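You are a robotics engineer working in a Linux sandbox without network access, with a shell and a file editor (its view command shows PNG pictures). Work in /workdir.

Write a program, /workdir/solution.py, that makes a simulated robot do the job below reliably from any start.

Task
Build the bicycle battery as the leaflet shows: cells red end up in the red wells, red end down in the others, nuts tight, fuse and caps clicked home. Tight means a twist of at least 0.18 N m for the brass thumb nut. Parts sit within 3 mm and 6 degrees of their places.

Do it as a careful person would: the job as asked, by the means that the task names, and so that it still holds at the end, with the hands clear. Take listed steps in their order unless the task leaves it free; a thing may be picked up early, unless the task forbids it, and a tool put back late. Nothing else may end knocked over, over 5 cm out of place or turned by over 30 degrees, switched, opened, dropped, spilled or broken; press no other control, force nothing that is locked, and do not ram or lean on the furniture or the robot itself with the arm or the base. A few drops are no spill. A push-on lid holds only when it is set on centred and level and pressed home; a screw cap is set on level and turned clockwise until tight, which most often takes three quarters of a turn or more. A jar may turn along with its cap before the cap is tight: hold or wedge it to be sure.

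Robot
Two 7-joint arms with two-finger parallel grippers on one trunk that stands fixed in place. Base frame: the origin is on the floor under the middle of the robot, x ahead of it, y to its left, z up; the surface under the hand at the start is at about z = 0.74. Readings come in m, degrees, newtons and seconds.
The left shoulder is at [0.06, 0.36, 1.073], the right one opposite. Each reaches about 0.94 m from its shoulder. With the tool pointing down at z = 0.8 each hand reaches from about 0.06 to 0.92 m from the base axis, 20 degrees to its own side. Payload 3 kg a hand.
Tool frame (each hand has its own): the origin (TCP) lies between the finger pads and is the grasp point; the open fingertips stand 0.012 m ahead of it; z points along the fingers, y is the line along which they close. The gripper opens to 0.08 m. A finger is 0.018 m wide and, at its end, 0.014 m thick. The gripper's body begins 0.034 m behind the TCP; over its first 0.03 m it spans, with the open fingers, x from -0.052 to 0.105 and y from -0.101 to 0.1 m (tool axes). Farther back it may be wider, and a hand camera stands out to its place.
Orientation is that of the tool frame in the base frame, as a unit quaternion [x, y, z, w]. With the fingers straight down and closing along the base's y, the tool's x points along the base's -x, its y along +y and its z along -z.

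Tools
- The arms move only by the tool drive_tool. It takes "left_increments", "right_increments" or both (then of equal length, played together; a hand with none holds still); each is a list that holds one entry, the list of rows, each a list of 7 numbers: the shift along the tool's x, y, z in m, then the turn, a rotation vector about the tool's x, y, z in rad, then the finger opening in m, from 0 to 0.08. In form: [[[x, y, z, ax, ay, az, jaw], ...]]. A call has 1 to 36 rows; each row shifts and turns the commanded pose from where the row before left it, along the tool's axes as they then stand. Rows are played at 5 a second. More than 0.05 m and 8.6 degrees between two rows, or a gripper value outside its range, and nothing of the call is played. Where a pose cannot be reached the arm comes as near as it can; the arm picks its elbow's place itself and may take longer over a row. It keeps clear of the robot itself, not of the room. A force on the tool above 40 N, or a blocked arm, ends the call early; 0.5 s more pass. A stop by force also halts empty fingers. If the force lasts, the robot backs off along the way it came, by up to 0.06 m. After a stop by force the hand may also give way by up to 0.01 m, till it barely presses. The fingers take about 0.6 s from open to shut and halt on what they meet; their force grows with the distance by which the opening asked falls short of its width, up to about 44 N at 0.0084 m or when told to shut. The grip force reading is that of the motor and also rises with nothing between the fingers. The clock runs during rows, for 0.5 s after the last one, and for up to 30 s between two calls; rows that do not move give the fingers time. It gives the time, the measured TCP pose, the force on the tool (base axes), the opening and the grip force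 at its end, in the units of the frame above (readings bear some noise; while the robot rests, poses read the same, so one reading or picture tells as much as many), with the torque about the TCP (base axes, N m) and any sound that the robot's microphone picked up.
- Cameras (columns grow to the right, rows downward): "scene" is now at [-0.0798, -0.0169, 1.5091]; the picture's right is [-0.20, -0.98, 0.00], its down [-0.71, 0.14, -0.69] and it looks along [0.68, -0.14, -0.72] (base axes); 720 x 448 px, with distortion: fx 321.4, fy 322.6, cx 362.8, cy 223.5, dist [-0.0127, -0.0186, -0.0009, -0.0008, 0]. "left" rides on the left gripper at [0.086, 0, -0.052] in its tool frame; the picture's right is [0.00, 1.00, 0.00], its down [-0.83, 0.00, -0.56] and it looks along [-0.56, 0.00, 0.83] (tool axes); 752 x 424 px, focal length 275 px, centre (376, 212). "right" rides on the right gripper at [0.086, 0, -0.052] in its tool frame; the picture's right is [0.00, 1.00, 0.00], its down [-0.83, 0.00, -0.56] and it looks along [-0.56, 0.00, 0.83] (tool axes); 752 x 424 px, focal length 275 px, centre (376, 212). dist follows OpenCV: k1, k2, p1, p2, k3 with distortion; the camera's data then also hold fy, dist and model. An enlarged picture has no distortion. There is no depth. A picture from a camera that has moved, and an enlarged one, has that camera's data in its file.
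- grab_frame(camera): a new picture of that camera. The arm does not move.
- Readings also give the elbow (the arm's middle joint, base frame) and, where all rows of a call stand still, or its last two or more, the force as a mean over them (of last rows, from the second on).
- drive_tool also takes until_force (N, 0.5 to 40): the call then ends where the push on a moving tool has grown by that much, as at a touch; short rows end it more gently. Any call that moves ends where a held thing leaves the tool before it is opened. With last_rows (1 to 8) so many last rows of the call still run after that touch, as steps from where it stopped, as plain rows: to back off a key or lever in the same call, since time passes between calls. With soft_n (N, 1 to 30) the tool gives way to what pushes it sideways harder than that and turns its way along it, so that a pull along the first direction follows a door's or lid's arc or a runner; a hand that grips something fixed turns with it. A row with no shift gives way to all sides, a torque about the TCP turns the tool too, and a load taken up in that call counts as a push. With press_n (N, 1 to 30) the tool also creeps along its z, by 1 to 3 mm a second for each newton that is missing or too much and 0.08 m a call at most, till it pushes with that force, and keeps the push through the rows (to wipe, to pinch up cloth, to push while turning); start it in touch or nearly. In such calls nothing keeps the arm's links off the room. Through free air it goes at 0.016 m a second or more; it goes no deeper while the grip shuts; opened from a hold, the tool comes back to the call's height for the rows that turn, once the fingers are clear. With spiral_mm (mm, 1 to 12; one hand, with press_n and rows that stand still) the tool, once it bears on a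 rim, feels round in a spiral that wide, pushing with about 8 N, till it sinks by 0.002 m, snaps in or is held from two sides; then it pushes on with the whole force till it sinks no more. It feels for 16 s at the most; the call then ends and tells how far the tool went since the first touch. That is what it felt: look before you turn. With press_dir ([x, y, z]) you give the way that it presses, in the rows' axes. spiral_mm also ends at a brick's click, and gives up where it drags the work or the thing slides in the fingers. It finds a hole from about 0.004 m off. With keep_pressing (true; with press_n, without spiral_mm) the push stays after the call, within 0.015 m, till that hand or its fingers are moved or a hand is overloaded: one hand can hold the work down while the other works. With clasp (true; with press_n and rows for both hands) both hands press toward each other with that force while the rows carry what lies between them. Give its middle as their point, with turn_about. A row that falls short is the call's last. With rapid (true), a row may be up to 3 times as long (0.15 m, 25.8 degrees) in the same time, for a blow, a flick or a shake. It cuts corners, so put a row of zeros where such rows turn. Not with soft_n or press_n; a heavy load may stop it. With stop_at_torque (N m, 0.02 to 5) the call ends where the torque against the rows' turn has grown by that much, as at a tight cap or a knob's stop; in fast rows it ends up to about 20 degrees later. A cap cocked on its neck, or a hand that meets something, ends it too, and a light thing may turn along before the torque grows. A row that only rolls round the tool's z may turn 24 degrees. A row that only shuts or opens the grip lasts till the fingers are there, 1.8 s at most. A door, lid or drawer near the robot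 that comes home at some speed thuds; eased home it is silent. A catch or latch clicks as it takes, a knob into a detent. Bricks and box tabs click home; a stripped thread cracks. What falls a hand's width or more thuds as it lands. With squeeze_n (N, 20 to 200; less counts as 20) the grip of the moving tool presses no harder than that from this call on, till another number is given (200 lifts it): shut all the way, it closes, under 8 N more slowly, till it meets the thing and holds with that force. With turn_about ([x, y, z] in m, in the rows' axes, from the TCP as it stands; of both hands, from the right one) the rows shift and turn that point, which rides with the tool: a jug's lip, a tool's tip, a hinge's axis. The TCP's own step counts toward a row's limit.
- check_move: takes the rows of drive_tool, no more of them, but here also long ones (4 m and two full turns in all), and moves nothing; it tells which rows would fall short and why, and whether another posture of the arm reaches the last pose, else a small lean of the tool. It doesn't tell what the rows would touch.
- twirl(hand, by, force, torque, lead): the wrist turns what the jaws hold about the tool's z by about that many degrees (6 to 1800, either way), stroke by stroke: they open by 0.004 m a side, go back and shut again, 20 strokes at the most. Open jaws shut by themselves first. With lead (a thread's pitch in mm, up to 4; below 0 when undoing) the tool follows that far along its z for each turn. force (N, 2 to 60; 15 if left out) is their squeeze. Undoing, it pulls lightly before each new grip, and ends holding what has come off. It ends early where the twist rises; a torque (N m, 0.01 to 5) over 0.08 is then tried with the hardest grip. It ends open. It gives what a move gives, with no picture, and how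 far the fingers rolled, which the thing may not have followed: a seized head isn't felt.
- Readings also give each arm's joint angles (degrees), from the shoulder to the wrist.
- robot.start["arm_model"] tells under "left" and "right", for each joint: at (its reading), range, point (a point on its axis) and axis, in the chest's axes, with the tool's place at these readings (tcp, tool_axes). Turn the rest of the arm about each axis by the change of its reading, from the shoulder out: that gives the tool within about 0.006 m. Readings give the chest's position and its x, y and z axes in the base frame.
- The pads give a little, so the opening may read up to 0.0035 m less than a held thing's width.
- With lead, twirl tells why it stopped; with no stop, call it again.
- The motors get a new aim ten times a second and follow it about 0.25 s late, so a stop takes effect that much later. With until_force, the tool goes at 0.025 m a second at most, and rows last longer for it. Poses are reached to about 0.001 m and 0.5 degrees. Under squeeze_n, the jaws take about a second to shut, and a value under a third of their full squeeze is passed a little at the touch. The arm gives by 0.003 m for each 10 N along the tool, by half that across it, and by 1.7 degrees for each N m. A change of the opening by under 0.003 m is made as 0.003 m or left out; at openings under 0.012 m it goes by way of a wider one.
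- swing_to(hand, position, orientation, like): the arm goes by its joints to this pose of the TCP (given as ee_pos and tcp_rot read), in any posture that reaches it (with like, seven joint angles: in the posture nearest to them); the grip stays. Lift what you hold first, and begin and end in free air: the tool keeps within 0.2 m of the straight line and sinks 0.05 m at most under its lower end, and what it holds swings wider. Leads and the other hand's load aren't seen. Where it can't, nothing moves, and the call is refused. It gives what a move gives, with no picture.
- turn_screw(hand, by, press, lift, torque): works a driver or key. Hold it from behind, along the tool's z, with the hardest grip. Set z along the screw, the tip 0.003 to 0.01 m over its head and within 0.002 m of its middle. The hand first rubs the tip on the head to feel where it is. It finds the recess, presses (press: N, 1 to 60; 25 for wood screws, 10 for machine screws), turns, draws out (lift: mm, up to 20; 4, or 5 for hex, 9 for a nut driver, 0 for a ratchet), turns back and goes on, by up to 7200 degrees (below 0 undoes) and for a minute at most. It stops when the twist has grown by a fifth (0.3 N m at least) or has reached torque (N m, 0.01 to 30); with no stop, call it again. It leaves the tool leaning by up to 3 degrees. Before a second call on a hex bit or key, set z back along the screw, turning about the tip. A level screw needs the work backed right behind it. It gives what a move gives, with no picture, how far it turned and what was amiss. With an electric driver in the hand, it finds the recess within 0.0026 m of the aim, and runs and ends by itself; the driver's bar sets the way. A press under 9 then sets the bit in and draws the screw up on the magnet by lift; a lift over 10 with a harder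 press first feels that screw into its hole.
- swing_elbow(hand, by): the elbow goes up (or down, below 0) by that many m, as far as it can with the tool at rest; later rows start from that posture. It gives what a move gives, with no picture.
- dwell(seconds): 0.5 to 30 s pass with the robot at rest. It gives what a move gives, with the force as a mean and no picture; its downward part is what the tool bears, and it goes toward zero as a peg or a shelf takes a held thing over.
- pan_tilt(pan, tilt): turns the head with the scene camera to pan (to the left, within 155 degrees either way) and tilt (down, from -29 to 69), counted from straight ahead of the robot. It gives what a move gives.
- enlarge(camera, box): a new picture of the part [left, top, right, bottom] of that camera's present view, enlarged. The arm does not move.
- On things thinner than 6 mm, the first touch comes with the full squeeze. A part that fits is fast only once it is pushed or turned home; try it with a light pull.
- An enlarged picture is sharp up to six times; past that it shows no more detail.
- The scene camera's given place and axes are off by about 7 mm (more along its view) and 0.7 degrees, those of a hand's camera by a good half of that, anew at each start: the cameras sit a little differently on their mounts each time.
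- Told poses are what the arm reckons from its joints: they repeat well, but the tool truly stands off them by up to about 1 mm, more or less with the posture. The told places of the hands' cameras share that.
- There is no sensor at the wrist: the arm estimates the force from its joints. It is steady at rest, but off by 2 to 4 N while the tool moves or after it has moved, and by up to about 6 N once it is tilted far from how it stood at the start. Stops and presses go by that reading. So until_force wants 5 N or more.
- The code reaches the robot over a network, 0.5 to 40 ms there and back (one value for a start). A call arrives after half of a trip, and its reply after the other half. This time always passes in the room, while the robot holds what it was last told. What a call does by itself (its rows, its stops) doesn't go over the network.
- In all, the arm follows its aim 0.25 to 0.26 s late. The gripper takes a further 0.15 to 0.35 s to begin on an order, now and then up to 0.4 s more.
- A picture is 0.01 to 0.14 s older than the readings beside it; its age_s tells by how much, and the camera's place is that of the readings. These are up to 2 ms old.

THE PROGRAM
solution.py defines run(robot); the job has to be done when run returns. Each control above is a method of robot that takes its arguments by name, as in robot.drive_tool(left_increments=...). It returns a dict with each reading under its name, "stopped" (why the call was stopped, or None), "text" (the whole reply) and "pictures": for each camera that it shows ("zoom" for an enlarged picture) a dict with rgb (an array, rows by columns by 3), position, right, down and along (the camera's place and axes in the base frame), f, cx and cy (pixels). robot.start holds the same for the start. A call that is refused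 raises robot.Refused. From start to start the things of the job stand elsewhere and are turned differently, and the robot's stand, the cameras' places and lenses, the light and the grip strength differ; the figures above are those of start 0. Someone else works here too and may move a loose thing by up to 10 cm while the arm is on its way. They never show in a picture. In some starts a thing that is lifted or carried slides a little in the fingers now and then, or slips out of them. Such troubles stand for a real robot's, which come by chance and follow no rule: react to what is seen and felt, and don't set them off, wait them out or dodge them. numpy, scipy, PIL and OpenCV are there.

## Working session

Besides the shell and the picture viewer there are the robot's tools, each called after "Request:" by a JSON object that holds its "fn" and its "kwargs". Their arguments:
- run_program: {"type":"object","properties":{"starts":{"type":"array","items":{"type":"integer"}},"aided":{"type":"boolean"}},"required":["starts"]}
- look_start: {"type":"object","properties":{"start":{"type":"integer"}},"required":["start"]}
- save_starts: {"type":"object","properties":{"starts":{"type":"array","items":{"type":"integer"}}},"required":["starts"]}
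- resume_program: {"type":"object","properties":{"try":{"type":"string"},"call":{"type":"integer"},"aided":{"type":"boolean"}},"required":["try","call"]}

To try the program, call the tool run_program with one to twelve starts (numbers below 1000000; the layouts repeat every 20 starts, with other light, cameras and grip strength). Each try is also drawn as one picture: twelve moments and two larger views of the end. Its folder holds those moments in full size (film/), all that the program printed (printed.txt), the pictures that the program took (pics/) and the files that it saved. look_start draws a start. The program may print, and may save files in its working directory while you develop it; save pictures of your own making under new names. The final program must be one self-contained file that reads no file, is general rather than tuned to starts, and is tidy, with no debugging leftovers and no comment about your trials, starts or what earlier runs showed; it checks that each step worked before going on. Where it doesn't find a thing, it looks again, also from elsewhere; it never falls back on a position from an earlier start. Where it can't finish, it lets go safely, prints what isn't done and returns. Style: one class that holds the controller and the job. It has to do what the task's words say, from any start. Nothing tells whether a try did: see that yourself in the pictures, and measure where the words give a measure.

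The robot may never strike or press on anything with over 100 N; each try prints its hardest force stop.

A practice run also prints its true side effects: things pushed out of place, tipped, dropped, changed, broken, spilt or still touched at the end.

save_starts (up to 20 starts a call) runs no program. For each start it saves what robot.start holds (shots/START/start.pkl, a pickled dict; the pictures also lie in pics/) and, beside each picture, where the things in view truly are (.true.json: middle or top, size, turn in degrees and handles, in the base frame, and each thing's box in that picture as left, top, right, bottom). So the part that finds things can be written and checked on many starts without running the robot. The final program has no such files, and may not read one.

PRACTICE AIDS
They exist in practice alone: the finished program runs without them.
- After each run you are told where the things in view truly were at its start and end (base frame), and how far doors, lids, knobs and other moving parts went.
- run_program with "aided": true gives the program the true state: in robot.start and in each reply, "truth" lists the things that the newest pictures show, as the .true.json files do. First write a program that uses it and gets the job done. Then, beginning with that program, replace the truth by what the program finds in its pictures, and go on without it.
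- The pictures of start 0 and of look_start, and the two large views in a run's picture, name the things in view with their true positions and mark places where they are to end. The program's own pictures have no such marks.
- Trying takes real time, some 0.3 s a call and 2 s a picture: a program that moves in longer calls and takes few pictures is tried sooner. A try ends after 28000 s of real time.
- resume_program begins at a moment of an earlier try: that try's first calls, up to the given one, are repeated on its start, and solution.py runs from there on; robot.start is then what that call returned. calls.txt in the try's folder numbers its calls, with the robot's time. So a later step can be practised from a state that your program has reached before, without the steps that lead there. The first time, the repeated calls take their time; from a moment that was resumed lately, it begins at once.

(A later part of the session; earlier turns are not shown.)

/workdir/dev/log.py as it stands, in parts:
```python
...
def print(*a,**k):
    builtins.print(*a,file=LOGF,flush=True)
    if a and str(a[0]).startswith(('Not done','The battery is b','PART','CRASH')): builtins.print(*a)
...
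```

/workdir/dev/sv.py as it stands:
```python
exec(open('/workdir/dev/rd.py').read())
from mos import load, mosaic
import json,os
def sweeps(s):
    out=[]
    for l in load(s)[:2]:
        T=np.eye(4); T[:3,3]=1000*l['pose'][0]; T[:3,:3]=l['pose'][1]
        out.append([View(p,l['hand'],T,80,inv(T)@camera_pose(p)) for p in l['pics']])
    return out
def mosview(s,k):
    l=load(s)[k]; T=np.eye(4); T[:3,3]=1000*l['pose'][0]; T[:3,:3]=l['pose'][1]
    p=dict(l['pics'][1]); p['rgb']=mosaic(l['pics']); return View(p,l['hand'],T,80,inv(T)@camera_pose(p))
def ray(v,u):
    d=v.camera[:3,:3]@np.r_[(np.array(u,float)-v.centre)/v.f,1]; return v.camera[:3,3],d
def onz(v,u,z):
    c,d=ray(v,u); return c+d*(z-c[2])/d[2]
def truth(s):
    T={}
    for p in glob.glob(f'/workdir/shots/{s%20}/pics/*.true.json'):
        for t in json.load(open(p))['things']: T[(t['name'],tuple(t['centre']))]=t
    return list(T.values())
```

```bash
cd /workdir; cat src/c_parts.py
```

```text
# ------------------------------------------------------------------------------------- the hand

HANDS = {"left": 1, "right": -1}
ENDS = (-1, 1)
EYE = (86, 0, -52)  # the camera's place in the tool frame


def fingers(jaw, margin=0.0):
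    """The two fingers in the tool frame."""
    return [box(width + 2 * margin, thick + 2 * margin, low, high + margin, y=side * (jaw + thick) / 2)
            for side in ENDS for width, thick, low, high in ((18, 14, -8, 12), (21, 26, -40, -8))]


def hand_points(jaw):
    """Points on the fingers, the gripper's body, its camera and the wrist, with a little room."""
    points = [(x, side * (jaw / 2 + y), z) for side in ENDS for x in (-8, 0, 8)
              for y, z in ((0, 13), (6, 13), (12, 13), (14, 6), (0, 0), (17, -4), (22, -12), (26, -24))]
    points += grid(range(-24, 25, 8), np.linspace(-100, 100, 26), [-30])
    points += grid(range(-52, -30, 7), range(-48, 49, 8), [-41])
    points += grid(range(56, 106, 7), range(-24, 25, 8), [-43]) + grid([110], range(-24, 25, 8), (-55, -70))
    points += grid((-32, 32), np.linspace(-100, 100, 26), [-50]) + grid((-24, 0, 24), (-104, 104), (-50, -80))
    points += ring(62, -75, 32) + ring(65, -130, 24) + ring(130, -200, 32)
    return np.array(points, float)


# ------------------------------------------------------------------------------------- the parts

TABLE, TRAY_TOP, WOOD_TOP = 740.0, 745.5, 757.0
PITCH, STUD_X, POST_X, THREAD = 25.0, 74.0, 21.0, 1.25
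WELLS = [(PITCH * (a - 2), PITCH * (b - 0.5), (a + b) % 2 == 0) for a in range(5) for b in range(2)]

SHAPE = {
    "leaflet": [box(431, 322, -2, 0, y=161)],
    "base": [box(176, 59, 0, 7.8), box(169.3, 52.7, 7.8, 30)]
            + [rod(3.95, 30, 120.8, e * STUD_X) for e in ENDS] + [rod(3.05, 122, 122, e * STUD_X) for e in ENDS]
            + [rod(11.8 if red else 11.45, 30, 30, x, y) for x, y, red in WELLS],
    "red cell": [rod(10.5, 0.8, 68.4), rod(8.45, -0.1, -0.1), rod(5.3, 69.3, 69.3)],
    "blue cell": [rod(10.5, 1.6, 69.2), rod(5.3, 0.7, 0.7), rod(8.45, 70, 70)],
    "spacer": [rod(8, 0, 36), rod(4.5, 0, 0), rod(4.5, 36, 36)],
    "holder": [box(169.3, 52.6, 0, 12)] + [rod(5.2, 12, 12, e * STUD_X) for e in ENDS]
              + [rod(11.7, 12, 12, x, y) for x, y, _ in WELLS],
    "board": [box(166, 48, 0, 8), box(24, 10, 8, 16), box(16, 3.3, 16, 16)]
             + [rod(4.5, 8, 8, e * STUD_X) for e in ENDS]
             + [box(10.3, 7.4, 8.2, 8.2, PITCH * k, e * 16.5) for k in range(-2, 3) for e in ENDS],
    "fuse": [box(18.9, 5.2, 6.6, 19)] + [box(5.4, 0.8, 0, 6.6, e * 4.6) for e in ENDS],
    "cover": [box(176, 59.6, 0, 107)] + [rod(4.4, 107, 107, e * STUD_X) for e in ENDS]
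             + [rod(r, low, high, e * POST_X) for e in ENDS
                for r, low, high in ((6.35, 107, 113), (5.6, 114, 114), (2.6, 114, 114))],
    "nut": [rod(12.1, 0.8, 11.3), rod(11.43, 12, 12), rod(4.24, 12, 12), rod(9.9, -1.2, -1.2), rod(4.24, -1.2, -1.2)],
    "cap": [rod(9.8, 0, 13.2), rod(9, 14, 14), rod(7.8, 0, 0), rod(6.6, 0, 0)],
}

# The leaflet's steps: each part with its seat in the base's frame. A "red cell" is one that is to
# stand red end up, a "blue cell" one that is to stand red end down.
STEPS = ([("red cell", at(x, y, 8)) for x, y, red in WELLS if red]
         + [("blue cell", at(x, y, 8)) for x, y, red in WELLS if not red]
         + [("spacer", at(e * STUD_X, 0, 30)) for e in ENDS]
         + [("holder", at(z=66)), ("board", at(z=78)), ("fuse", at(z=87.4)), ("cover", at(z=8))]
         + [("nut", at(e * STUD_X, 0, 115)) for e in ENDS]
         + [("cap", at(e * POST_X, 0, 115)) for e in ENDS])
SITS_ON = {"fuse": "board", "cap": "cover"}

# How a part is handled. height: the grasp point over its underside; play: the room around it in
# the open jaws; slack: how much higher it may be taken; entry: how far over its seat it first
# meets the battery; drop: how far over its seat it may be let go; lean: how far the tool may lean
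# at the seat; aside: how far it is held to the side so that the camera sees the battery; push: the
# force in N with which it is set on.
Handling = namedtuple("Handling", "height play squeeze slack entry drop lean aside push")
HANDLING = {
    "red cell": Handling(69, 10, 30, 1, 22, 16.5, 25, 0, 7),
    "blue cell": Handling(69, 10, 30, 1, 22, 16.5, 25, 0, 7),
    "spacer": Handling(39, 12, 30, 1, 92, 55, 50, 0, 7),
    "holder": Handling(13.5, 10, 30, 5, 56, 8, 30, 115, 7),
    "board": Handling(21, 10, 30, 3, 44, 4, 25, 115, 7),
    "fuse": Handling(20, 12, 40, 4, 6.6, 5, 50, 0, 24),
    "cover": Handling(101, 18, 40, 1, 82, 1, 25, 170, 7),
    "nut": Handling(13.5, 12, 40, 1, 7, 7.5, 4, 0, 6),
    "cap": Handling(14, 12, 30, 1, 7, 1, 25, 0, 24),
}


# By how much a part may be tipped when it is left on the table. A flat one then drops onto a face.
TIPPED = {"red cell": [90], "blue cell": [90], "spacer": [90], "fuse": [90],
          "nut": [25, 90, 105], "cap": [25, 90, 105]}


def symmetries(kind):
    """The turns about its own z that leave a part as it is."""
    return [at(yaw=yaw) for yaw in range(0, 360, 15 if SHAPE[kind][0].round else 180)]


Grip = namedtuple("Grip", "tool width cost")


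def grips(kind):
    """The ways to hold a part, well off the camera: the tool's pose in the part's frame, the jaws' width, a cost."""
    body, height = SHAPE[kind][0], HANDLING[kind].height
    middle, result = (body.low + body.high) / 2, []
    if body.round or kind == "fuse":
        for lean in (0, 20, -20, 45, -45, 90, -90, 135, -135):
            z = middle + (height - middle) * max(0, math.cos(math.radians(lean)))
            result.append(Grip(at(z=z) @ downward(90, lean), 2 * body.half_x, 1 + min(abs(lean), 30) / 5))
    if body.round:
        for end in ENDS:
            result.append(Grip(at(z=middle) @ pose(turn=(90 * end, 0, 0)), body.high - body.low + 1.5, 12))
    elif kind == "fuse":
        for turn, lean, face in product((0, 22, -22, 68, -68, 90), (70, 90, 110), ENDS):
            tool = at(z=10) @ pose(turn=(0, turn, 0)) @ downward(90, face * lean)
            result.append(Grip(tool, 19 if turn in (0, 90) else 24, 8 if turn == 0 else 10 if turn == 90 else 14))
        result += grips_across(body, height, [0], [0], cost=5)
    elif kind == "cover":
        result += grips_across(body, height, (0, 45, -45), [0])
        # On its side it is taken by both posts, between the fingers' corners.
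        result += [Grip(at(z=109) @ downward(90, 73 * e) @ at(9 * e, 0, -9), 54.7, 0) for e in ENDS]
    elif kind == "holder":
        result += grips_across(body, height, (0, 25, -25, 50, -50, 70, -70), (0, 11, -11, 22, -22))
    else:
        result += grips_across(SHAPE[kind][1], height, [0], [0])
        result += [Grip(at(z=1.5, yaw=90) @ tool, 24, cost + 3) for tool, _, cost in result]
        result += grips_across(body, 13, (0, 35, -35, 68, -68), (0, 11, -11), cost=10)
    eyes = np.abs([carry(grip.tool, EYE) - (0, 0, middle) for grip in result])
    gaps = np.maximum(eyes - (body.half_x, body.half_y, body.high - middle), 0)
    return [grip for grip, gap in zip(result, gaps) if norm(gap) > 30]


def grips_across(block, height, shifts, rolls, cost=0):
    """Grips across a block's width: shifted along it, leaning, and rolled about its length."""
    result = []
    for shift, lean, roll in product(shifts, (0, 12, -12, 24, -24, 36, -36, 48, -48), rolls):
        deeper = block.half_y * abs(math.sin(math.radians(roll))) - 8 * abs(math.sin(math.radians(lean)))
        tool = at(shift, 0, height - deeper) @ pose(turn=(roll, 0, 0)) @ downward(0, lean)
        result.append(Grip(tool, 2 * block.half_y, cost + abs(shift) / 12 + abs(lean) / 5 + abs(roll) / 1.5))
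    return result


# --------------------------------------------------------------------------- how the things look

# Ranges of hue, saturation and brightness, with the table's green brought to TABLE_COLOUR.
TABLE_COLOUR = np.array([89, 112, 88])
COLOURS = {
    "table": (72, 175, 0.08, 0.48, 0.15, 0.8),
    "green": (110, 160, 0.42, 1, 0.12, 9),
    "dark": (-60, 300, 0, 1, 0, 0.28),
    "red": (-25, 14, 0.38, 1, 0.2, 9),
    "orange": (14, 42, 0.55, 1, 0.55, 9),
    "wood": (17, 40, 0.3, 0.7, 0.3, 9),
    "brass": (20, 85, 0.12, 1, 0.3, 9),
    "yellow": (42, 78, 0.2, 1, 0.5, 9),
    "blue": (175, 225, 0.22, 1, 0.15, 9),
    "white": (-60, 300, 0, 0.24, 0.62, 9),
    "grey": (-60, 300, 0, 0.22, 0.31, 0.85),
}

# A way in which a thing may be found: its pose over a point of the table, the turns to try, how
# uncertain that pose is, the spots at which it shows colours (after "no": doesn't show them), and
# how much a match counts.
Look = namedtuple("Look", "kind rest yaws spread spots weight", defaults=[1.0])
LEVEL, RACKED, ASKEW = (6, 6, 1, 0.1, 0.1, 6), (6, 6, 3, 0.1, 0.1, 6), (8, 8, 10, 12, 12, 4)
SLOTTED = (6, 6, 0.1, 0.1, 0.1, 10)  # a fuse that stands with its blades in a block
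HALF_TURN, FULL_TURN = range(0, 180, 4), range(0, 360, 15)


def tipped(kind, by=90):
    """A part that is tipped over by this angle, on the origin."""
    frame = pose(turn=(by, 0, 0))
    points = corners(frame, SHAPE[kind][:1])
    return at(*-points.mean(0)[:2], -points[:, 2].min()) @ frame


def landed(kind, frame):
    """How a part comes to rest that is left on the table in this pose."""
    if not SHAPE[kind][0].round:
        return frame
    middle, yaw = corners(frame, SHAPE[kind][:1]).mean(0), math.degrees(math.atan2(frame[0, 2], -frame[1, 2]))
    return at(*middle[:2], TABLE, yaw) @ tipped(kind, 90 * round(tilt_of(frame) / 90))


def red_end(z):
    return {"red": ring(8, z), "white grey dark": ring(2, z, 4), "no red": ring(16, z)}


def blue_end(z):
    return {"blue": ring(9.7, z), "white grey": ring(5, z) + ring(1, z, 4), "no white": ring(14, z)}


def cell_side(red, blue):
    return {"red": grid((-5, 5), [0], [red]), "blue": grid((-5, 5), [0], blue),
            "no red blue": grid((-17, 17), [0], (8, 35, 62))}


LEAFLET = Look("leaflet", pose(turn=(57, 0, 0)), range(-130, -49, 2), (12, 12, 1, 1, 1, 2), {
    "white grey": grid(range(-200, 201, 50), (6, 45), [0]) + grid((-210, 210), (25, 65), [0]),
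    "table dark": grid(range(-200, 201, 50), [-14], [0]) + grid((-226, 226), (10, 40, 70), [0]),
    "no table": grid(range(-175, 176, 50), (10, 30), [0])})

# What is found by one list of looks is taken out of the pictures before the next is tried.
LOOKS = [[
    Look("cover", at(), HALF_TURN, LEVEL, {
        "dark grey": border(82, 24, 107) + grid((-45, 0, 45), [0], [107]),
        "no table": border(82, 24, 107),
        "grey white red": [(x + e * POST_X, y, z) for e in ENDS for x, y, z in ring(4, 114, 4)],
        "dark": [(x + e * POST_X, y, z) for e in ENDS for x, y, z in ring(12, 107, 4)]}),
    Look("holder", at(z=12), HALF_TURN, ASKEW, {
        "orange wood": grid((-80, -68, 68, 80), (-18, -9, 9, 18), [12])
                       + grid((-37.5, -12.5, 12.5, 37.5), (-22, 0, 22), [12]),
        "no orange": border(91, 33, 12),
        "no wood": [(x, y, 12) for x, y, _ in WELLS]}),
    Look("board", at(z=12), HALF_TURN, ASKEW, {
        "green": grid((-78, -63, 63, 78), (-18, -9, 9, 18), [8]) + grid((-37, -12, 12, 37), (-17, 17), [8]),
        "no green": border(90, 31, 8) + grid((-8, 0, 8), [0], [16])}),
    *[Look(kind, tipped(kind), range(0, 360, 4), LEVEL, {
        colour: grid(range(-80, 81, 20), [23], [5]) + grid((-79, -66, 66, 79), (-18, 0), [5]),
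        "no " + colour: grid((-95, 95), (-18, 23), [5]) + grid((-50, 0, 50), [23], (-45, 55))}, 0.9)
      for kind, colour in (("holder", "orange"), ("board", "green"))],
], [
    Look("cover", tipped("cover"), range(0, 360, 4), LEVEL, {
        "dark grey": grid((-80, -68, 68, 80), [29.8], (8, 53, 99)) + grid((-40, 0, 40), [29.8], (8, 21, 86, 99)),
        "white grey green": grid((-54, -18, 18, 54), [29.8], (33, 53, 74)),
        "no dark": grid((-54, -18, 18, 54), [29.8], (33, 45)),
        "no green": grid(range(-55, 56, 10), [29.8], (31, 37, 43))}),
    Look("red cell", at(z=4), [0], RACKED, red_end(69.3)),
    Look("blue cell", at(z=4), [0], RACKED, blue_end(70)),
], [
    Look("red cell", tipped("red cell"), FULL_TURN, LEVEL, cell_side(63, (8, 28, 48))),
    Look("blue cell", tipped("blue cell"), FULL_TURN, LEVEL, cell_side(7, (22, 42, 62))),
    Look("red cell", tipped("red cell", 180), [0], LEVEL, blue_end(0)),
    Look("blue cell", tipped("blue cell", 180), [0], LEVEL, red_end(0.7)),
], [
    Look("spacer", at(), [0], LEVEL, {
        "white": ring(6.3, 36), "no white": ring(1, 36, 4), "no white wood": ring(12, 36)}),
    Look("spacer", at(), [0], LEVEL, {"white": ring(6.3, 36), "no white": ring(1, 36, 4) + ring(12, 36, 4)}, 0.75),
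    Look("spacer", tipped("spacer"), FULL_TURN[:12], LEVEL, {
        "white": grid((-4, 4), [0], (4, 13, 23, 32)),
        "no white": grid((-14, 14), [0], (6, 30)) + grid([0], [0], (-8, 44))}, 0.85),
    Look("nut", at(), [0], LEVEL, {
        "brass white": ring(8, 12), "dark table": ring(1, 12, 4), "table dark": ring(19, 12)}),
    Look("nut", at(), [0], LEVEL, {
        "yellow white": ring(8, 12), "no yellow white": ring(1, 12, 4) + ring(17, 12, 4)}, 0.75),
    Look("nut", tipped("nut"), FULL_TURN[:12], LEVEL, {
        "brass": grid((-7, 0, 7), [8], (3, 9)),
        "no brass": grid((-17, 17), [0], [6]) + grid((-6, 6), [0], (-7, 19))}, 0.7),
    Look("cap", at(), [0], LEVEL, {"red": ring(7, 14) + ring(2, 14, 4), "no red blue": ring(15, 14)}),
    Look("cap", tipped("cap"), FULL_TURN, LEVEL, {
        "red": grid((-7, 0, 7), [0], (3, 11)),
        "no red": grid((-14, 14), [0], [7]) + grid([0], [0], (-5, 19))}, 0.8),
    Look("fuse", tipped("fuse"), FULL_TURN, LEVEL, {
        "yellow": grid((-6, 0, 6), [2.6], (9.5, 16)), "white grey": grid((-4.6, 4.6), [0], [3.5]),
        "no yellow wood": grid((-15, 15), [2.6], [13]) + grid((-5, 5), [2.6], (0, 24))}),
    Look("fuse", tipped("fuse"), FULL_TURN, LEVEL, {
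        "yellow": grid((-6, 0, 6), [2.6], (9.5, 16)),
        "no yellow": grid((-15, 15), [2.6], [13]) + grid((-5, 5), [2.6], (2, 24))}, 0.75),
    *[Look("fuse", at(z=8.4), yaws, SLOTTED, {
        "yellow white": grid((-5, 0, 5), [0], [19]), "brass white": grid((-19, 0, 19), (-16, 16), [6.6]),
        "no brass": border(32, 29, 6.6)}) for yaws in (range(0, 90, 10), range(90, 180, 10))],
]]


def battery_look(built, last):
    """How the battery looks with these steps built; last is its pose when it was last seen."""
    tops = [(x, y, 78 if any(norm(seat[:2, 3] - (x, y)) < 1 for _, seat in built) else 30, red)
            for x, y, red in WELLS]
    spots = {"grey white blue" if built else "grey white": border(80, 24, 30) + grid((-68, 68), (-15, 15), [30]),
             "red": [(x, y + e * 7, z) for x, y, z, red in tops if red for e in ENDS],
             "no red": [(x, y, z) for x, y, z, red in tops if not red]}
    for (kind, seat), look in product(built, LOOKS[0][:3]):
        if kind == look.kind:
            spots = {colours: carry(seat, places) for colours, places in look.spots.items()}
    yaws = range(0, 360, 4) if last is None else yaw_of(last) + np.arange(-88, 89, 4)
    return Look("base", at(), yaws, LEVEL, spots)
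```

```bash
cd /workdir; cat > /tmp/m.py <<'E'
import cv2,glob,numpy as np,sys
ims=[]
for r in sys.argv[1:]:
    f=sorted(glob.glob(f'/workdir/runs/{r}/film/*')); print(r,len(f),f[-3:])
    im=cv2.imread(f[-2]); ims.append(cv2.resize(im,(800,int(800*im.shape[0]/im.shape[1]))))
while len(ims)%2: ims.append(ims[-1]*0)
cv2.imwrite('/workdir/v/a.png',np.vstack([np.hstack(ims[i:i+2]) for i in range(0,len(ims),2)]))
E
python3 /tmp/m.py 064_start1003 064_start1009 064_start1005 064_start1012; tail -12 runs/064_start1003/log.txt | cut -c1-260; cat runs/064_start1003/printed.txt | tail -3
```

```text
064_start1003 12 ['/workdir/runs/064_start1003/film/09_544s.png', '/workdir/runs/064_start1003/film/10_641s.png', '/workdir/runs/064_start1003/film/11_758s.png']
064_start1009 12 ['/workdir/runs/064_start1009/film/09_1245s.png', '/workdir/runs/064_start1009/film/10_1381s.png', '/workdir/runs/064_start1009/film/11_1588s.png']
064_start1005 12 ['/workdir/runs/064_start1005/film/09_1255s.png', '/workdir/runs/064_start1005/film/10_1499s.png', '/workdir/runs/064_start1005/film/11_1763s.png']
064_start1012 12 ['/workdir/runs/064_start1012/film/09_768s.png', '/workdir/runs/064_start1012/film/10_961s.png', '/workdir/runs/064_start1012/film/11_1145s.png']
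      fit#252 locate_battery v209 s=0.91 n=415 d=[0.03 0.08 0.  ] r=[ 0.   -0.    0.03]
      fit#253 find_on_seat v210 s=0.11 n=75 d=[-0.13 -0.1  -1.39] r=[ 0.04  0.07 -0.  ]
      fit#254 find_on_seat v210 s=0.00 n=0 d=[0. 0. 0.] r=[0. 0. 0.]
      fit#255 inspect v211 s=0.91 n=123 d=[ 0.3  -0.04 -0.18] r=[ 0.   -0.32 -0.  ]
      fit#256 look_closely v211 s=0.91 n=123 d=[ 0.01 -0.   -0.02] r=[ 0.02  0.   -0.  ]
[727s c400] NUDGE spacer [364.72 133.52 747.89]
      play c403 dplay right ok=True {'until_force': 7} z=756.6 err=[-0.05  0.52 -0.62] rot=[0.08 0.24 0.18] F=[0.8, -0.1, -0.6] T=[-0.05, 0.16, 0.06] jaw=0.0/23N None
      play c404 dplay right ok=True {'until_force': 8} z=757.5 err=[0.25 0.68 0.28] rot=[-0.18 -0.37 -0.29] F=[-1.0, 1.6, -1.8] T=[-0.2, -0.04, 0.09] jaw=0.0/23N None
[752s c404]    nudged True
spacer: it had to be pushed into the open
Not done: 1 x spacer, 4 x blue cell, 3 x red cell, 1 x holder, 1 x board, 1 x fuse, 1 x cover, 2 x nut, 2 x cap
[758s c406] END real 1530s cpu 261s
Not done: 1 x spacer, 4 x blue cell, 3 x red cell, 1 x holder, 1 x board, 1 x fuse, 1 x cover, 2 x nut, 2 x cap
```

View /workdir/v/a.png

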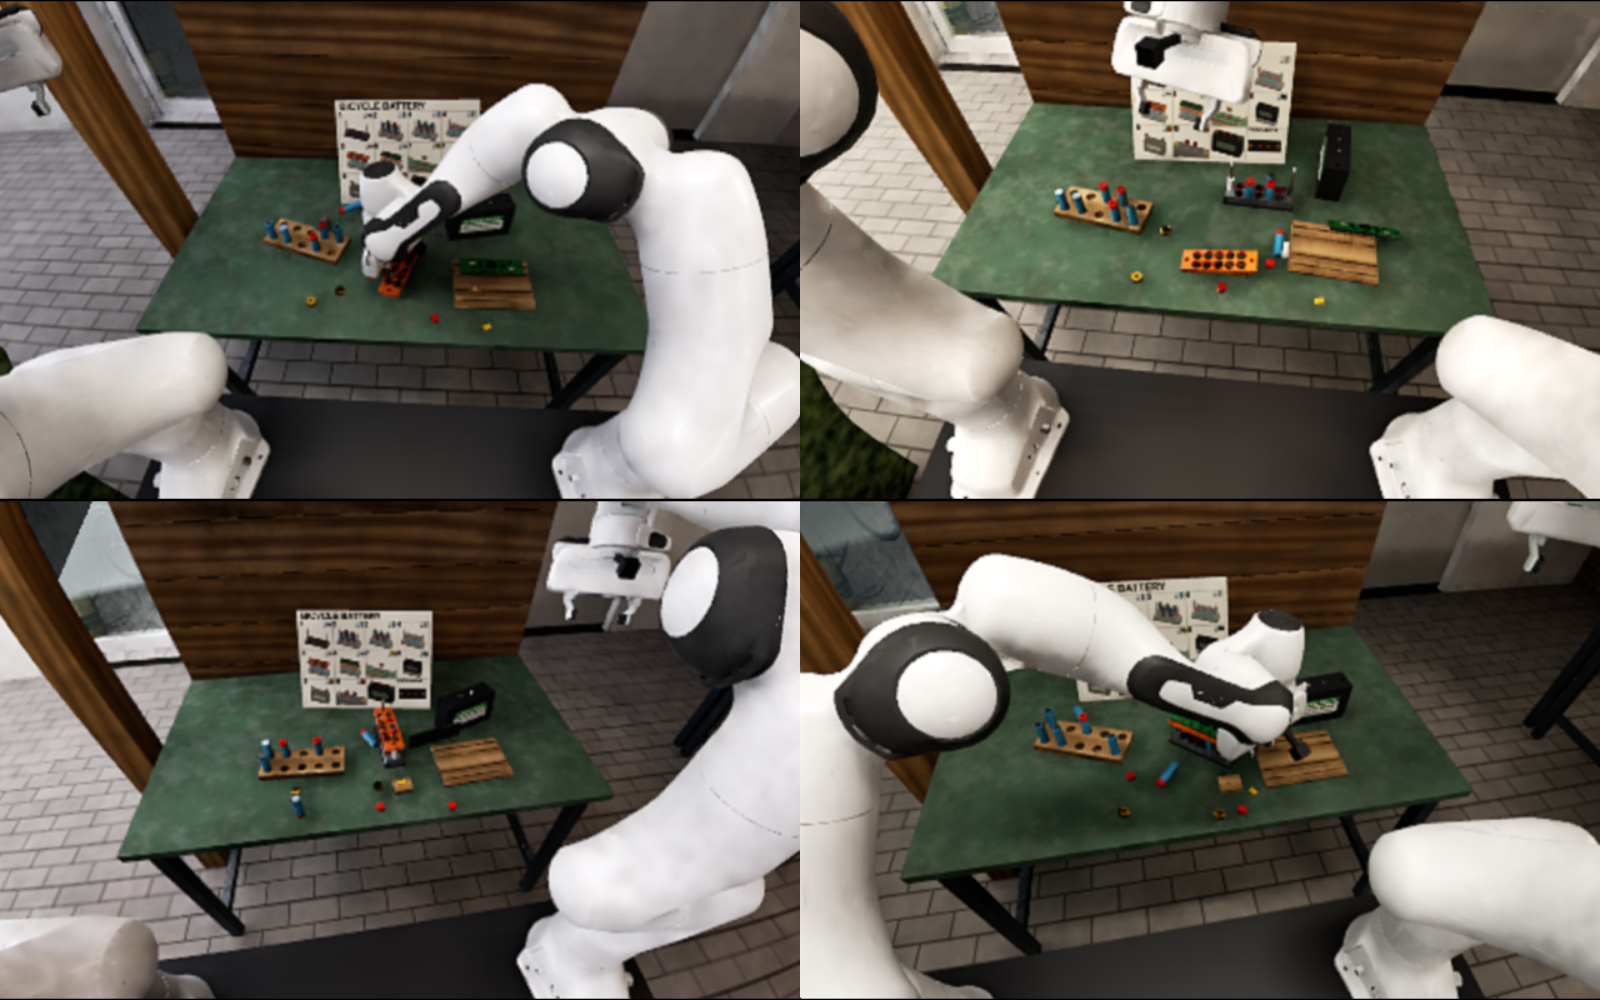

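```bash
cd /workdir; grep -n "DROPPED board" runs/064_start1005/log.txt; awk '/DROPPED board/{f=1} f' runs/064_start1005/log.txt | grep -v "play c" | cut -c1-330 | head -40; cat src/c_survey.py
```

```text
439:[1000s c549] DROPPED board near [ 616.39 -298.61  907.24]
[1000s c549] DROPPED board near [ 616.39 -298.61  907.24]
board: it slipped (test)
[1012s c567] identify 15s missing {'blue cell': 1} base (array([666.88, -97.72]), -174.9)
      lea46(939,-60) cov67(740,-343) boa46(669,-231) red91(654,198) blu81(458,154) red81(649,106) blu78(656,244) blu67(606,247) red87(698,-38) fus99(506,-113) nut99(529,169) cap97(448,-49) cap96(424,-229) nut95(518,-46)
      fit#280 locate_battery v300 s=0.85 n=355 d=[0.13 0.76 0.56] r=[ 0.   -0.02 -0.15]
      fit#281 locate_battery v300 s=0.93 n=124 d=[-0.24 -0.02 -0.05] r=[0.   0.01 0.05]
      fit#282 find_on_seat v301 s=0.68 n=259 d=[-1.29 -0.17  3.87] r=[ 0.02 -0.09 -0.09]
      fit#283 find_on_seat v301 s=0.29 n=218 d=[-1.17 -0.16  0.61] r=[-0.05 -0.01 -0.04]
      fit#284 inspect v302 s=0.98 n=225 d=[-1.42 -3.84  0.21] r=[-0.05 -0.2  -0.  ]
      fit#285 look_closely v302 s=0.97 n=225 d=[-0.01  0.01  0.03] r=[-0.05 -0.01 -0.03]
board: it is not where it was seen
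[1046s c590] identify 14s missing {'board': 1, 'red cell': 1} base (array([666.5 , -97.56]), -174.9)
      lea46(940,-61) cov55(740,-343) red93(654,198) blu80(607,246) red76(649,105) blu72(458,154) blu69(657,243) blu87(698,-39) fus98(506,-113) nut98(529,168) cap96(447,-48) nut95(516,-49) cap95(423,-229)
[1069s c607] identify 29s missing {'red cell': 1} base (array([667.89, -98.15]), -175.0)
      lea58(941,-55) cov67(741,-343) boa47(673,-250) red93(654,198) blu83(606,246) red82(649,105) blu77(460,154) blu74(657,244) blu87(698,-39) fus98(506,-113) nut98(529,168) cap96(447,-48) nut95(516,-49) cap95(423,-229)
      fit#286 inspect v331 s=0.77 n=225 d=[-2.3   1.71  0.37] r=[ 0.01 -0.24  0.  ]
      fit#287 inspect v331 s=0.38 n=201 d=[ 0.39  1.72 -0.47] r=[-0.01 -0.29 -0.  ]
      fit#288 inspect v331 s=0.44 n=206 d=[-0.21  2.34  0.5 ] r=[-0.   -0.25 -0.  ]
      fit#289 inspect v331 s=0.80 n=225 d=[-0.34  0.71  0.49] r=[-0.   -0.24  0.01]
      fit#290 inspect v331 s=0.79 n=225 d=[3.54 2.9  0.11] r=[ 0.03 -0.24  0.  ]
      fit#291 inspect v331 s=0.75 n=225 d=[1.67 2.72 0.36] r=[ 0.   -0.24  0.  ]
      fit#292 inspect v331 s=0.75 n=225 d=[-3.78  0.04  0.53] r=[-0.01 -0.24  0.  ]
      fit#293 inspect v331 s=0.25 n=181 d=[-2.2  -3.57 -1.03] r=[-0.    1.74 -0.  ]
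      fit#294 inspect v331 s=0.30 n=183 d=[-3.35  1.99 -1.31] r=[-0.01  1.3   0.01]
      fit#295 inspect v331 s=0.46 n=202 d=[-2.23  0.67  0.3 ] r=[ 0.03 -0.25  0.01]
      fit#296 inspect v331 s=0.33 n=206 d=[-0.93 -2.33  0.33] r=[-0.01  3.24  0.01]
      fit#297 inspect v331 s=0.98 n=225 d=[ 0.74  4.8  -0.02] r=[ 0.04 -0.25 -0.01]
      fit#298 look_closely v331 s=0.97 n=225 d=[-0.01  0.03 -0.01] r=[ 0.03 -0.02 -0.06]
board: it is not where it was seen
[1121s c628] identify 18s missing {'board': 1, 'blue cell': 1} base (array([667.62, -97.67]), -175.0)
      lea48(938,-60) red92(653,198) red84(648,106) blu77(655,244) blu76(605,247) blu67(457,154) red87(697,-38) nut99(527,169) fus99(507,-113) cap97(448,-48) cap95(424,-229) nut93(517,-48) cov67(741,-343)
[1147s c645] identify 30s missing {'board': 1, 'red cell': 1} base (array([667.28, -97.89]), -174.9)
      lea58(940,-55) cov68(740,-343) red92(653,198) red87(649,105) blu78(605,246) blu77(655,244) blu67(457,154) blu87(697,-39) nut99(527,169) fus99(507,-113) cap97(448,-48) cap95(424,-229) nut93(517,-48)
[1186s c662] identify 37s missing {'board': 1, 'red cell': 1} base (array([667.28, -97.89]), -174.9)
      lea58(940,-55) cov68(740,-343) red92(653,198) red87(649,105) blu78(605,246) blu77(655,244) blu71(458,154) blu87(697,-39) nut99(527,169) fus99(507,-113) cap97(448,-48) cap95(424,-229) nut93(517,-48)
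[1223s c679] identify 49s missing {'board': 1, 'red cell': 1} base (array([667.28, -97.89]), -174.9)
      lea58(940,-55) cov68(740,-343) red92(653,198) red87(649,105) blu83(606,247) blu77(655,244) blu75(458,157) blu87(697,-39) nut99(527,169) fus99(507,-113) cap97(448,-48) cap95(424,-229) nut93(517,-48)
      fit#299 locate_battery v388 s=0.85 n=354 d=[-0.39  0.96  0.31] r=[-0.   0.  -0.1]
      fit#300 locate_battery v388 s=0.91 n=124 d=[-0.12 -0.01 -0.06] r=[-0.    0.03  0.05]
      fit#301 find_on_seat v389 s=0.61 n=267 d=[-1.6   0.36  3.5 ] r=[ 0.16 -0.03 -0.04]
# ------------------------------------------------------------------------------ finding the parts

CELL, MAP_CORNER, MAP_SIZE = 2.0, np.array([60.0, -760.0]), (540, 760)
PLACES = MAP_CORNER + CELL * np.mgrid[:MAP_SIZE[0], :MAP_SIZE[1]].transpose(1, 2, 0)


def in_bounds(points):
    """Whether points lie over the part of the table that is well away from the walls and the robot."""
    return (points[..., 0] > 250) & (points[..., 0] < 910) & (np.abs(points[..., 1]) < 550)


def map_index(points):
    """The row and column of the table's map under each point."""
    index = np.round((points[..., :2] - MAP_CORNER) / CELL).astype(int)
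    return tuple(np.moveaxis(np.clip(index, 0, np.array(MAP_SIZE) - 1), -1, 0))


class Thing:
    """A thing of the job, where it was last seen."""

    def __init__(self, kind, frame, spread=LEVEL, shape=None, quality=1.0):
        self.kind, self.pose, self.spread, self.quality = kind, frame, spread, quality
        self.shape = shape or (SHAPE[kind][:1] if spread is SLOTTED else SHAPE[kind])

    @property
    def middle(self):
        return corners(self.pose, self.shape[:1]).mean(0)

    @property
    def shell(self):
        return carry(self.pose, outline(self.shape, np.zeros(3), 8)[0])

    @property
    def body(self):
        return self.pose, self.shape

    @property
    def is_fallen_cover(self):
        return self.kind == "cover" and tilt_of(self.pose) > 60

    def gap_to(self, points):
        """How far it is from the nearest of these points, seen from above."""
        return cdist(self.shell[:, :2], points[:, :2]).min()

    def is_like(self, other):
        """Whether the other is the same sort of part, in much the same place, along the same line."""
        return (self.kind.split()[-1] == other.kind.split()[-1] and norm(self.middle - other.middle) < 14
                and abs(self.pose[:3, 2] @ other.pose[:3, 2]) > 0.7)

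    def locate(self, views, bodies=(), reach=4.0, around=0.0):
        """Fits the thing near its pose. Till it fits well, other slants and places around are tried."""
        slants = [(0, 0), (20, 0), (-20, 0), (0, 9), (0, -9)] if self.spread is ASKEW else [(0, 0)]
        shifts = [(0, 0, 0)] + (ring(around / 2, 0, 6) + ring(around, 0, 12) if around else [])
        best, top = Fit(self.pose, 0.0, 0), at(z=self.shape[0].high)
        for shift, slant in product(shifts, slants):
            if best.support < 0.8:
                guess = at(*shift) @ self.pose @ top @ pose(turn=(*slant, 0)) @ inv(top)
                best = best_of([best, fit(views, self.shape, guess, self.spread, reach, bodies)])
        return best

    def inspect(self, views, bodies, reach, around):
        """Locates the thing; where that goes much better if it lies upside down or askew, it is taken to do so."""
        found = self.locate(views, bodies, reach, around)
        if self.kind in ("nut", "cap") and found.support < 0.9:
            over = pose((0, 0, self.shape[1].high + self.shape[-1].low), (180, 0, 0))
            turned = Thing(self.kind, found.pose @ over, self.spread).locate(views, bodies, reach, around / 2)
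            found = turned if turned.support > found.support + 0.1 else found
        if found.support < 0.75 and self.spread is not ASKEW:
            askew = Thing(self.kind, found.pose, ASKEW).locate(views, bodies, reach, around / 2)
            if askew.support > found.support + 0.15:
                found, self.spread = askew, ASKEW
        return found


def fit_mount(views, base):
    """Corrects the mount in views of the base from several sides. Gives the base's fit in the worst of them."""
    seen = [base.locate([view], around=14) for view in views]
    rows = np.vstack([np.c_[np.eye(2), -view.tcp[:2, :2], one.pose[:2, 3]] * one.support ** 3
                      for view, one in zip(views, seen)])
    x, y, *shift = np.linalg.lstsq(rows[:, :4], rows[:, 4], rcond=None)[0]
    for view in views:
        view.mount = at(*shift) @ view.mount
    frame = at(x, y, TABLE, yaw_of(best_of(seen).pose))
    for reach in (5, 2):
        frame = fit(views, base.shape, at(*frame[:2, 3], TABLE, yaw_of(frame)), (10, 10, 0.05, 0.05, 0.05, 3), reach,
                    mount_spread=(4, 4, 5, 0.5, 0.5, 0.5)).pose
    return Fit(frame, min(fit([view], base.shape, frame, [0.01] * 6, 0).support for view in views), 0)


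def has_its_colour(kind, frame, view):
    """Tells a plate from what lies under it, a fuse from wood, and a standing cell's ends apart."""
    if kind in ("holder", "board"):
        hue, saturation = view.colours(carry(frame, grid((-78, -66, 66, 78), (-18, -10, 10, 18), [10])))
        votes, least = (saturation > 0.25) & (abs(wrap(hue - (30 if kind == "holder" else 140))) < 45), 0.3
    elif kind == "fuse":
        hue, saturation = view.colours(carry(frame, grid(range(-6, 7, 3), [0], (12, 15, 17))))
        votes, least = hue + 20 * saturation > 50, 0.5
    elif "cell" in kind and not 30 < tilt_of(frame) < 150:
        upright = tilt_of(frame) < 90
        hue, saturation = view.colours(carry(frame, ring(9.5, 69.5 if upright else 0.5, 24)))
        votes, least = ((abs(wrap(hue)) < 35) & (saturation > 0.12)) == ((kind == "red cell") == upright), 0.5
    else:
        return True
    return votes.sum() >= least * len(votes)


class TopView:
    """The colours in a wide picture and its enlarged parts, laid out as a map of the table."""

    def __init__(self, views):
        self.views, self.labels, self.layers = views, [], {}
        wide = views[0]
        some = wide.rgb[::4, ::4].reshape(-1, 3)
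        green = some[some[:, 1] > np.maximum(some[:, 0], some[:, 2]) + 3]
        gain = TABLE_COLOUR / np.median(green, 0) if len(green) > 100 else 1.0
        for view in views:
            pixels = np.mgrid[4:view.rgb.shape[0]:8, 4:view.rgb.shape[1]:8][::-1].transpose(1, 2, 0)
            same = sample(wide.rgb, (pixels - view.centre) * wide.f / view.f + wide.centre)
            exposure = np.median(same) / max(np.median(sample(view.rgb, pixels)), 1)
            self.labels.append(self.label(view.rgb * np.float32(gain * exposure)))
        self.remove([(wide.tcp, fingers(wide.jaw))])
        green = cv2.morphologyEx(self.shows(TABLE, "table"), cv2.MORPH_OPEN, np.ones((7, 7)))
        patches = [p for p in cv2.findContours(green, cv2.RETR_EXTERNAL, cv2.CHAIN_APPROX_SIMPLE)[0]
                   if cv2.contourArea(p) > 1000]
        self.table = np.zeros(MAP_SIZE, np.uint8)
        if patches:
            cv2.fillConvexPoly(self.table, cv2.convexHull(np.vstack(patches)), 1)

    @staticmethod
    def label(rgb):
        """For each pixel a bit for each of the COLOURS that it has. Blue comes in thin rings and is widened."""
        hsv = cv2.cvtColor(cv2.GaussianBlur(rgb, (3, 3), 0.7) / 255, cv2.COLOR_RGB2HSV)
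        hsv[..., 0] = (hsv[..., 0] + 60) % 360 - 60
        labels = np.zeros(rgb.shape[:2], np.uint16)
        for bit, (name, limits) in enumerate(COLOURS.items()):
            shown = cv2.inRange(hsv, limits[::2], limits[1::2])
            if name not in ("table", "green", "dark"):
                shown[labels & 1 > 0] = 0
            if name == "blue":
                shown = cv2.dilate(shown, np.ones((3, 3)))
            labels[shown > 0] |= 1 << bit
        return labels

    def remove(self, bodies):
        """Takes bodies out of the map, so that nothing else is found in their place."""
        solids = [(frame, p) for frame, shape in bodies for p in shape if p.high > p.low]
        for (view, labels), (frame, p) in product(zip(self.views, self.labels), solids):
            wider = p._replace(half_x=p.half_x + 2, half_y=p.half_y + 2)
            pixels = view.project(carry(frame, outline([wider], np.zeros(3), 6)[0]))
            cv2.fillConvexPoly(labels, cv2.convexHull(np.clip(pixels, -9999, 9999).astype(np.int32)), 0)
        self.layers = {}

    def shows(self, z, colours):
        """The map of where things at this height have one of the colours."""
        z = 2 * round(z / 2)
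        if z not in self.layers:
            self.layers[z] = np.zeros(MAP_SIZE, np.uint16)
            plane = np.array([[0, CELL, MAP_CORNER[0]], [CELL, 0, MAP_CORNER[1]], [0, 0, z], [0, 0, 1]])
            for view, labels in zip(self.views, self.labels):
                lens = np.array([[view.f, 0, view.centre[0]], [0, view.f, view.centre[1]], [0, 0, 1]])
                cv2.warpPerspective(labels, lens @ inv(view.camera)[:3] @ plane, MAP_SIZE[::-1], self.layers[z],
                                    cv2.INTER_NEAREST | cv2.WARP_INVERSE_MAP, cv2.BORDER_TRANSPARENT)
        bits = sum(1 << bit for bit, name in enumerate(COLOURS) if name in colours.split())
        return (self.layers[z] & bits > 0).astype(np.uint8)

    def matches(self, look, within):
        """The poses within an area in which the colours suit a look, the best first, each with its score."""
        groups = [(colours, carry(look.rest, spots)) for colours, spots in look.spots.items()]
        pad = int(max(np.linalg.norm(spots[:, :2], axis=1).max() for _, spots in groups) / CELL) + 2
        maps = [[np.pad(self.shows(TABLE + z, colours), pad) for z in spots[:, 2]] for colours, spots in groups]
        best, turns = np.zeros(MAP_SIZE, np.float32), np.zeros(MAP_SIZE, np.float32)
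        for yaw in look.yaws:
            score = np.float32(self.table & within & (look is LEAFLET or in_bounds(PLACES)))
            for (colours, spots), shown in zip(groups, maps):
                places = np.round(carry(at(yaw=yaw), spots)[:, :2] / CELL).astype(int) + pad
                share = np.float32(1 / len(spots)) * sum(
                    one[i:i + MAP_SIZE[0], j:j + MAP_SIZE[1]] for one, (i, j) in zip(shown, places))
                score *= 1 - share if colours.startswith("no") else share
            score = cv2.GaussianBlur(score, (3, 3), 0.5)
            turns[score > best] = yaw
            best = np.maximum(best, score)
        while best.max() > 0.2:
            i, j = np.unravel_index(best.argmax(), MAP_SIZE)
            yield float(best[i, j]), at(*PLACES[i, j], TABLE, turns[i, j]) @ look.rest
            cv2.circle(best, (int(j), int(i)), max(6, pad // 2), 0, -1)

    def find(self, look, most, shape=None, within=True):
        """Things that may be there in this look, rated by colours, edges and how steeply they are seen."""
        for score, guess in islice(self.matches(look, within), most + 3):
            thing = Thing(look.kind, guess, look.spread, shape)
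            found = thing.locate(self.views[1:] or self.views, reach=0.7 * look.spread[0])
            if found.count < 20 or not self.views[0].inside(self.views[0].project(thing.middle)):
                found = thing.locate(self.views[:1], reach=0.7 * look.spread[0])
            thing.pose = found.pose
            sight = self.views[0].camera[:3, 3] - thing.middle
            thing.quality = look.weight * math.sqrt(score * sight[2] / norm(sight)) * found.support
            yield thing


def choose(seen, wanted, trust, others=()):
    """The likeliest of the things seen, apart from each other, up to the wanted number of each kind."""
    chosen = []
    for thing in sorted(seen, key=lambda t: -t.quality * trust(t)):
        if (thing.quality * trust(thing) > 0.42 and wanted[thing.kind] > 0
                and all(norm((t.middle - thing.middle)[:2]) > 18 for t in [*chosen, *others])):
            chosen.append(thing)
            wanted[thing.kind] -= 1
    return chosen


def find_things(tops, looks, wanted, trust, shape=None):
    """Finds the wanted things that have these looks, and takes them out of the pictures."""
    chosen = choose([thing for look in looks if wanted[look.kind] > 0 for top in tops
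                     for thing in top.find(look, wanted[look.kind], shape)], wanted, trust)
    for top in tops:
        top.remove([thing.body for thing in chosen])
    return chosen


def find_strays(tops, kind, ground):
    """Parts of a kind that may lie askew, or on other things whose heights are given."""
    for level in range(2, 120, 14):
        within = cv2.dilate(np.uint8(ground > TABLE + level - 13), np.ones((9, 9)))
        for look, top in product(sum(LOOKS, []), tops):
            if look.kind == kind and within.any():
                yield from top.find(look._replace(rest=raised(look.rest, level), spread=ASKEW), 0, within=within)


class Terrain:
    """How high things stand over each place of the table."""

    def __init__(self, bodies, wood, lowest_wood):
        self.height, self.widened = np.full(MAP_SIZE, TABLE, np.float32), {}
        self.wood, self.lowest_wood = wood, lowest_wood
        for frame, shape in bodies:
            rows, columns = map_index(corners(frame, shape))
            cells = np.mgrid[rows.min():rows.max() + 1, columns.min():columns.max() + 1].reshape(2, -1)
            feet = np.c_[PLACES[tuple(cells)], np.full(cells.shape[1], TABLE)]
            tops = TABLE + 400 * cut(frame, shape, feet, feet + (0, 0, 400))
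            self.height[tuple(cells)] = np.maximum(self.height[tuple(cells)], tops)

    def bears(self, thing):
        """Whether a thing could rest here: its middle is not inside anything, and it doesn't float."""
        return (self.height[map_index(thing.middle)] < thing.middle[2] + 3
                and self.lift([at(z=-10)], thing.shell, 5)[0] > 0)

    def lift(self, frames, points, margin):
        """For each frame, how far it must rise for its points to be over all that is within the margin."""
        if margin not in self.widened:
            size = 2 * round(margin / CELL) + 1
            disc = cv2.getStructuringElement(cv2.MORPH_ELLIPSE, (size, size))
            wood = np.float32(self.wood * (WOOD_TOP if margin > 2 else self.lowest_wood))
            self.widened[margin] = cv2.dilate(np.maximum(self.height, wood), disc)
        frames = np.array(frames)
        points = points @ frames[:, :3, :3].transpose(0, 2, 1) + frames[:, None, :3, 3]
        return np.maximum((self.widened[margin][map_index(points)] - points[..., 2]).max(1), 0)
```

```bash
cd /workdir; ./mk; python3 dev/lg.py 064_start1005 285 298 282 v290; grep -n "inspect v" runs/064_start1012/log.txt | tail -8
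```

```text
636:      fit#435 inspect v374 s=0.32 n=85 d=[ 4.15 -0.38 -0.  ] r=[-0.01 -0.    1.23]
637:      fit#436 inspect v374 s=0.53 n=91 d=[ 5.75 -5.17 -0.  ] r=[-0.01 -0.    1.65]
638:      fit#437 inspect v374 s=0.53 n=91 d=[4.14 0.82 0.  ] r=[-0.01  0.    1.65]
639:      fit#438 inspect v374 s=0.53 n=91 d=[-0.25  5.21  0.  ] r=[-0.01  0.    1.65]
640:      fit#439 inspect v374 s=0.64 n=73 d=[ -0.94 -10.57   0.  ] r=[-0.   -0.    1.69]
641:      fit#440 inspect v374 s=0.37 n=81 d=[-1.39  5.31  0.  ] r=[-0.02  0.    2.75]
642:      fit#441 inspect v374 s=0.37 n=81 d=[-5.78  0.92 -0.  ] r=[-0.02  0.    2.76]
643:      fit#442 inspect v374 s=0.81 n=97 d=[ 0.01 -8.07 12.28] r=[-0.64  1.37  0.24]
```

View /workdir/v/a.png

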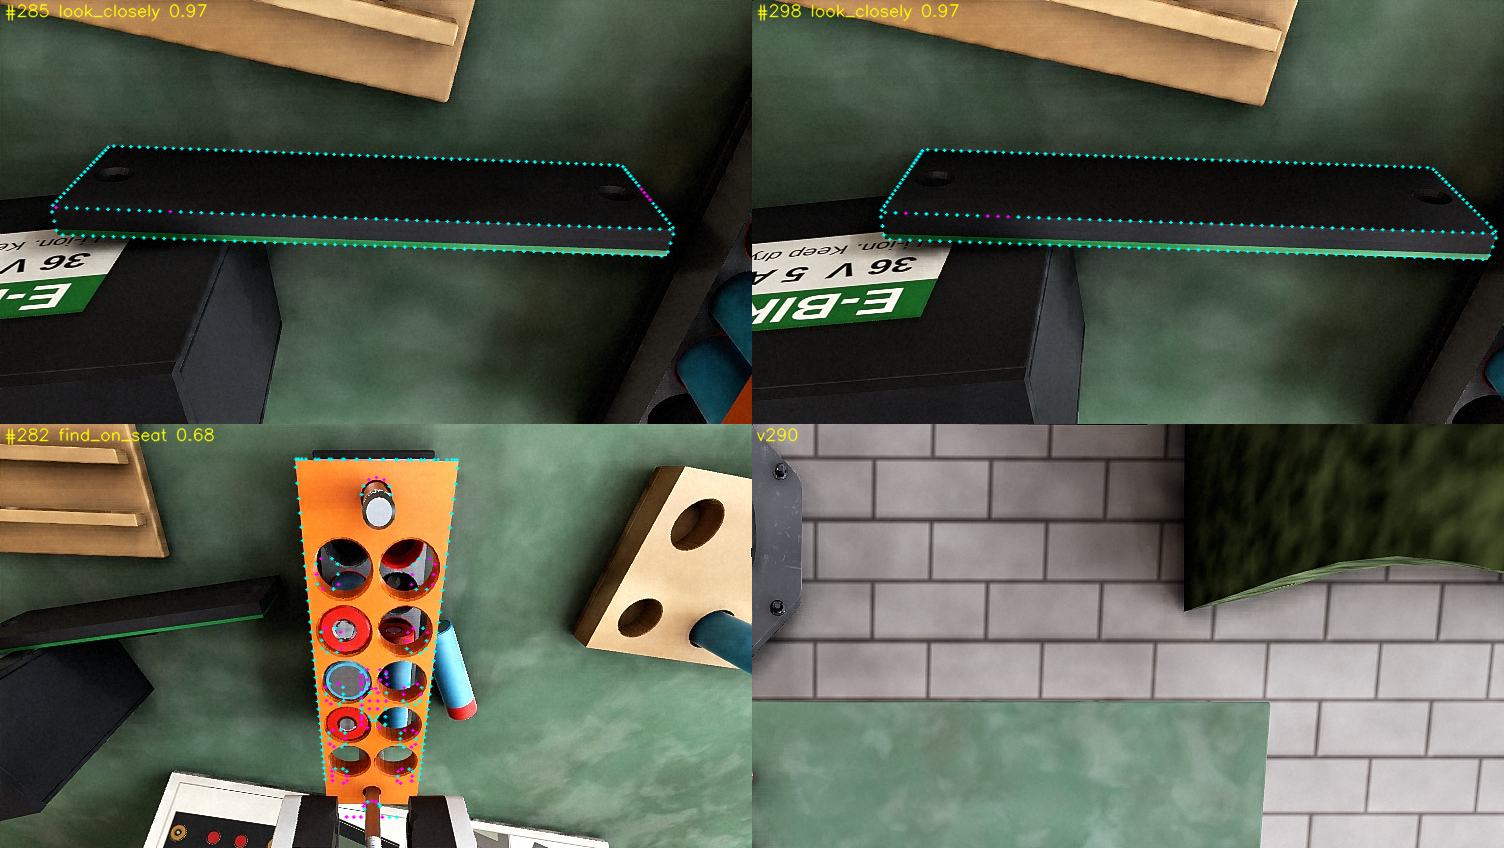

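```bash
cd /workdir; awk '/DROPPED fuse/{f=1} f' runs/064_start1012/log.txt | grep -E "look_closely|NUDGE|fuse:|identify" | cut -c1-200; n=$(awk '/DROPPED fuse/{f=1} f' runs/064_start1012/log.txt | grep look_closely | sed 's/.*fit#\([0-9]*\).*/\1/' | head -4 | tr '\n' ' '); python3 dev/lg.py 064_start1012 $n
```

```text
fuse: it slipped (test)
[991s c601] identify 11s missing {} base (array([ 584.39, -131.89]), 49.6)
      fit#279 look_closely v314 s=0.95 n=144 d=[-0.01 -0.    0.02] r=[ 0.01 -0.01  0.  ]
[1018s c608] NUDGE fuse [ 505.65 -289.43  751.52]
fuse: no hand can take it
[1031s c626] identify 11s missing {} base (array([ 585.57, -131.17]), 49.7)
      fit#394 look_closely v329 s=0.45 n=80 d=[-0.01  0.01 -0.01] r=[-0.01  0.    0.06]
fuse: it is not where it was seen
[1066s c646] identify 11s missing {} base (array([ 585.33, -131.62]), 49.7)
      fit#401 look_closely v344 s=0.77 n=73 d=[ 0.09 -0.09  0.05] r=[-0.18 -0.02  0.08]
fuse: it is not where it was seen
[1094s c666] identify 11s missing {} base (array([ 584.63, -131.27]), 49.7)
      fit#422 look_closely v359 s=0.97 n=144 d=[-0.01 -0.    0.02] r=[ 0.01 -0.01  0.  ]
[1110s c670] NUDGE fuse [ 505.31 -289.1   751.4 ]
fuse: no hand can take it
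[1124s c688] identify 11s missing {} base (array([ 585.42, -131.28]), 49.7)
      fit#443 look_closely v374 s=0.68 n=85 d=[-0.   -0.07  0.1 ] r=[ 0.02 -0.02 -0.  ]
fuse: it is not where it was seen
```

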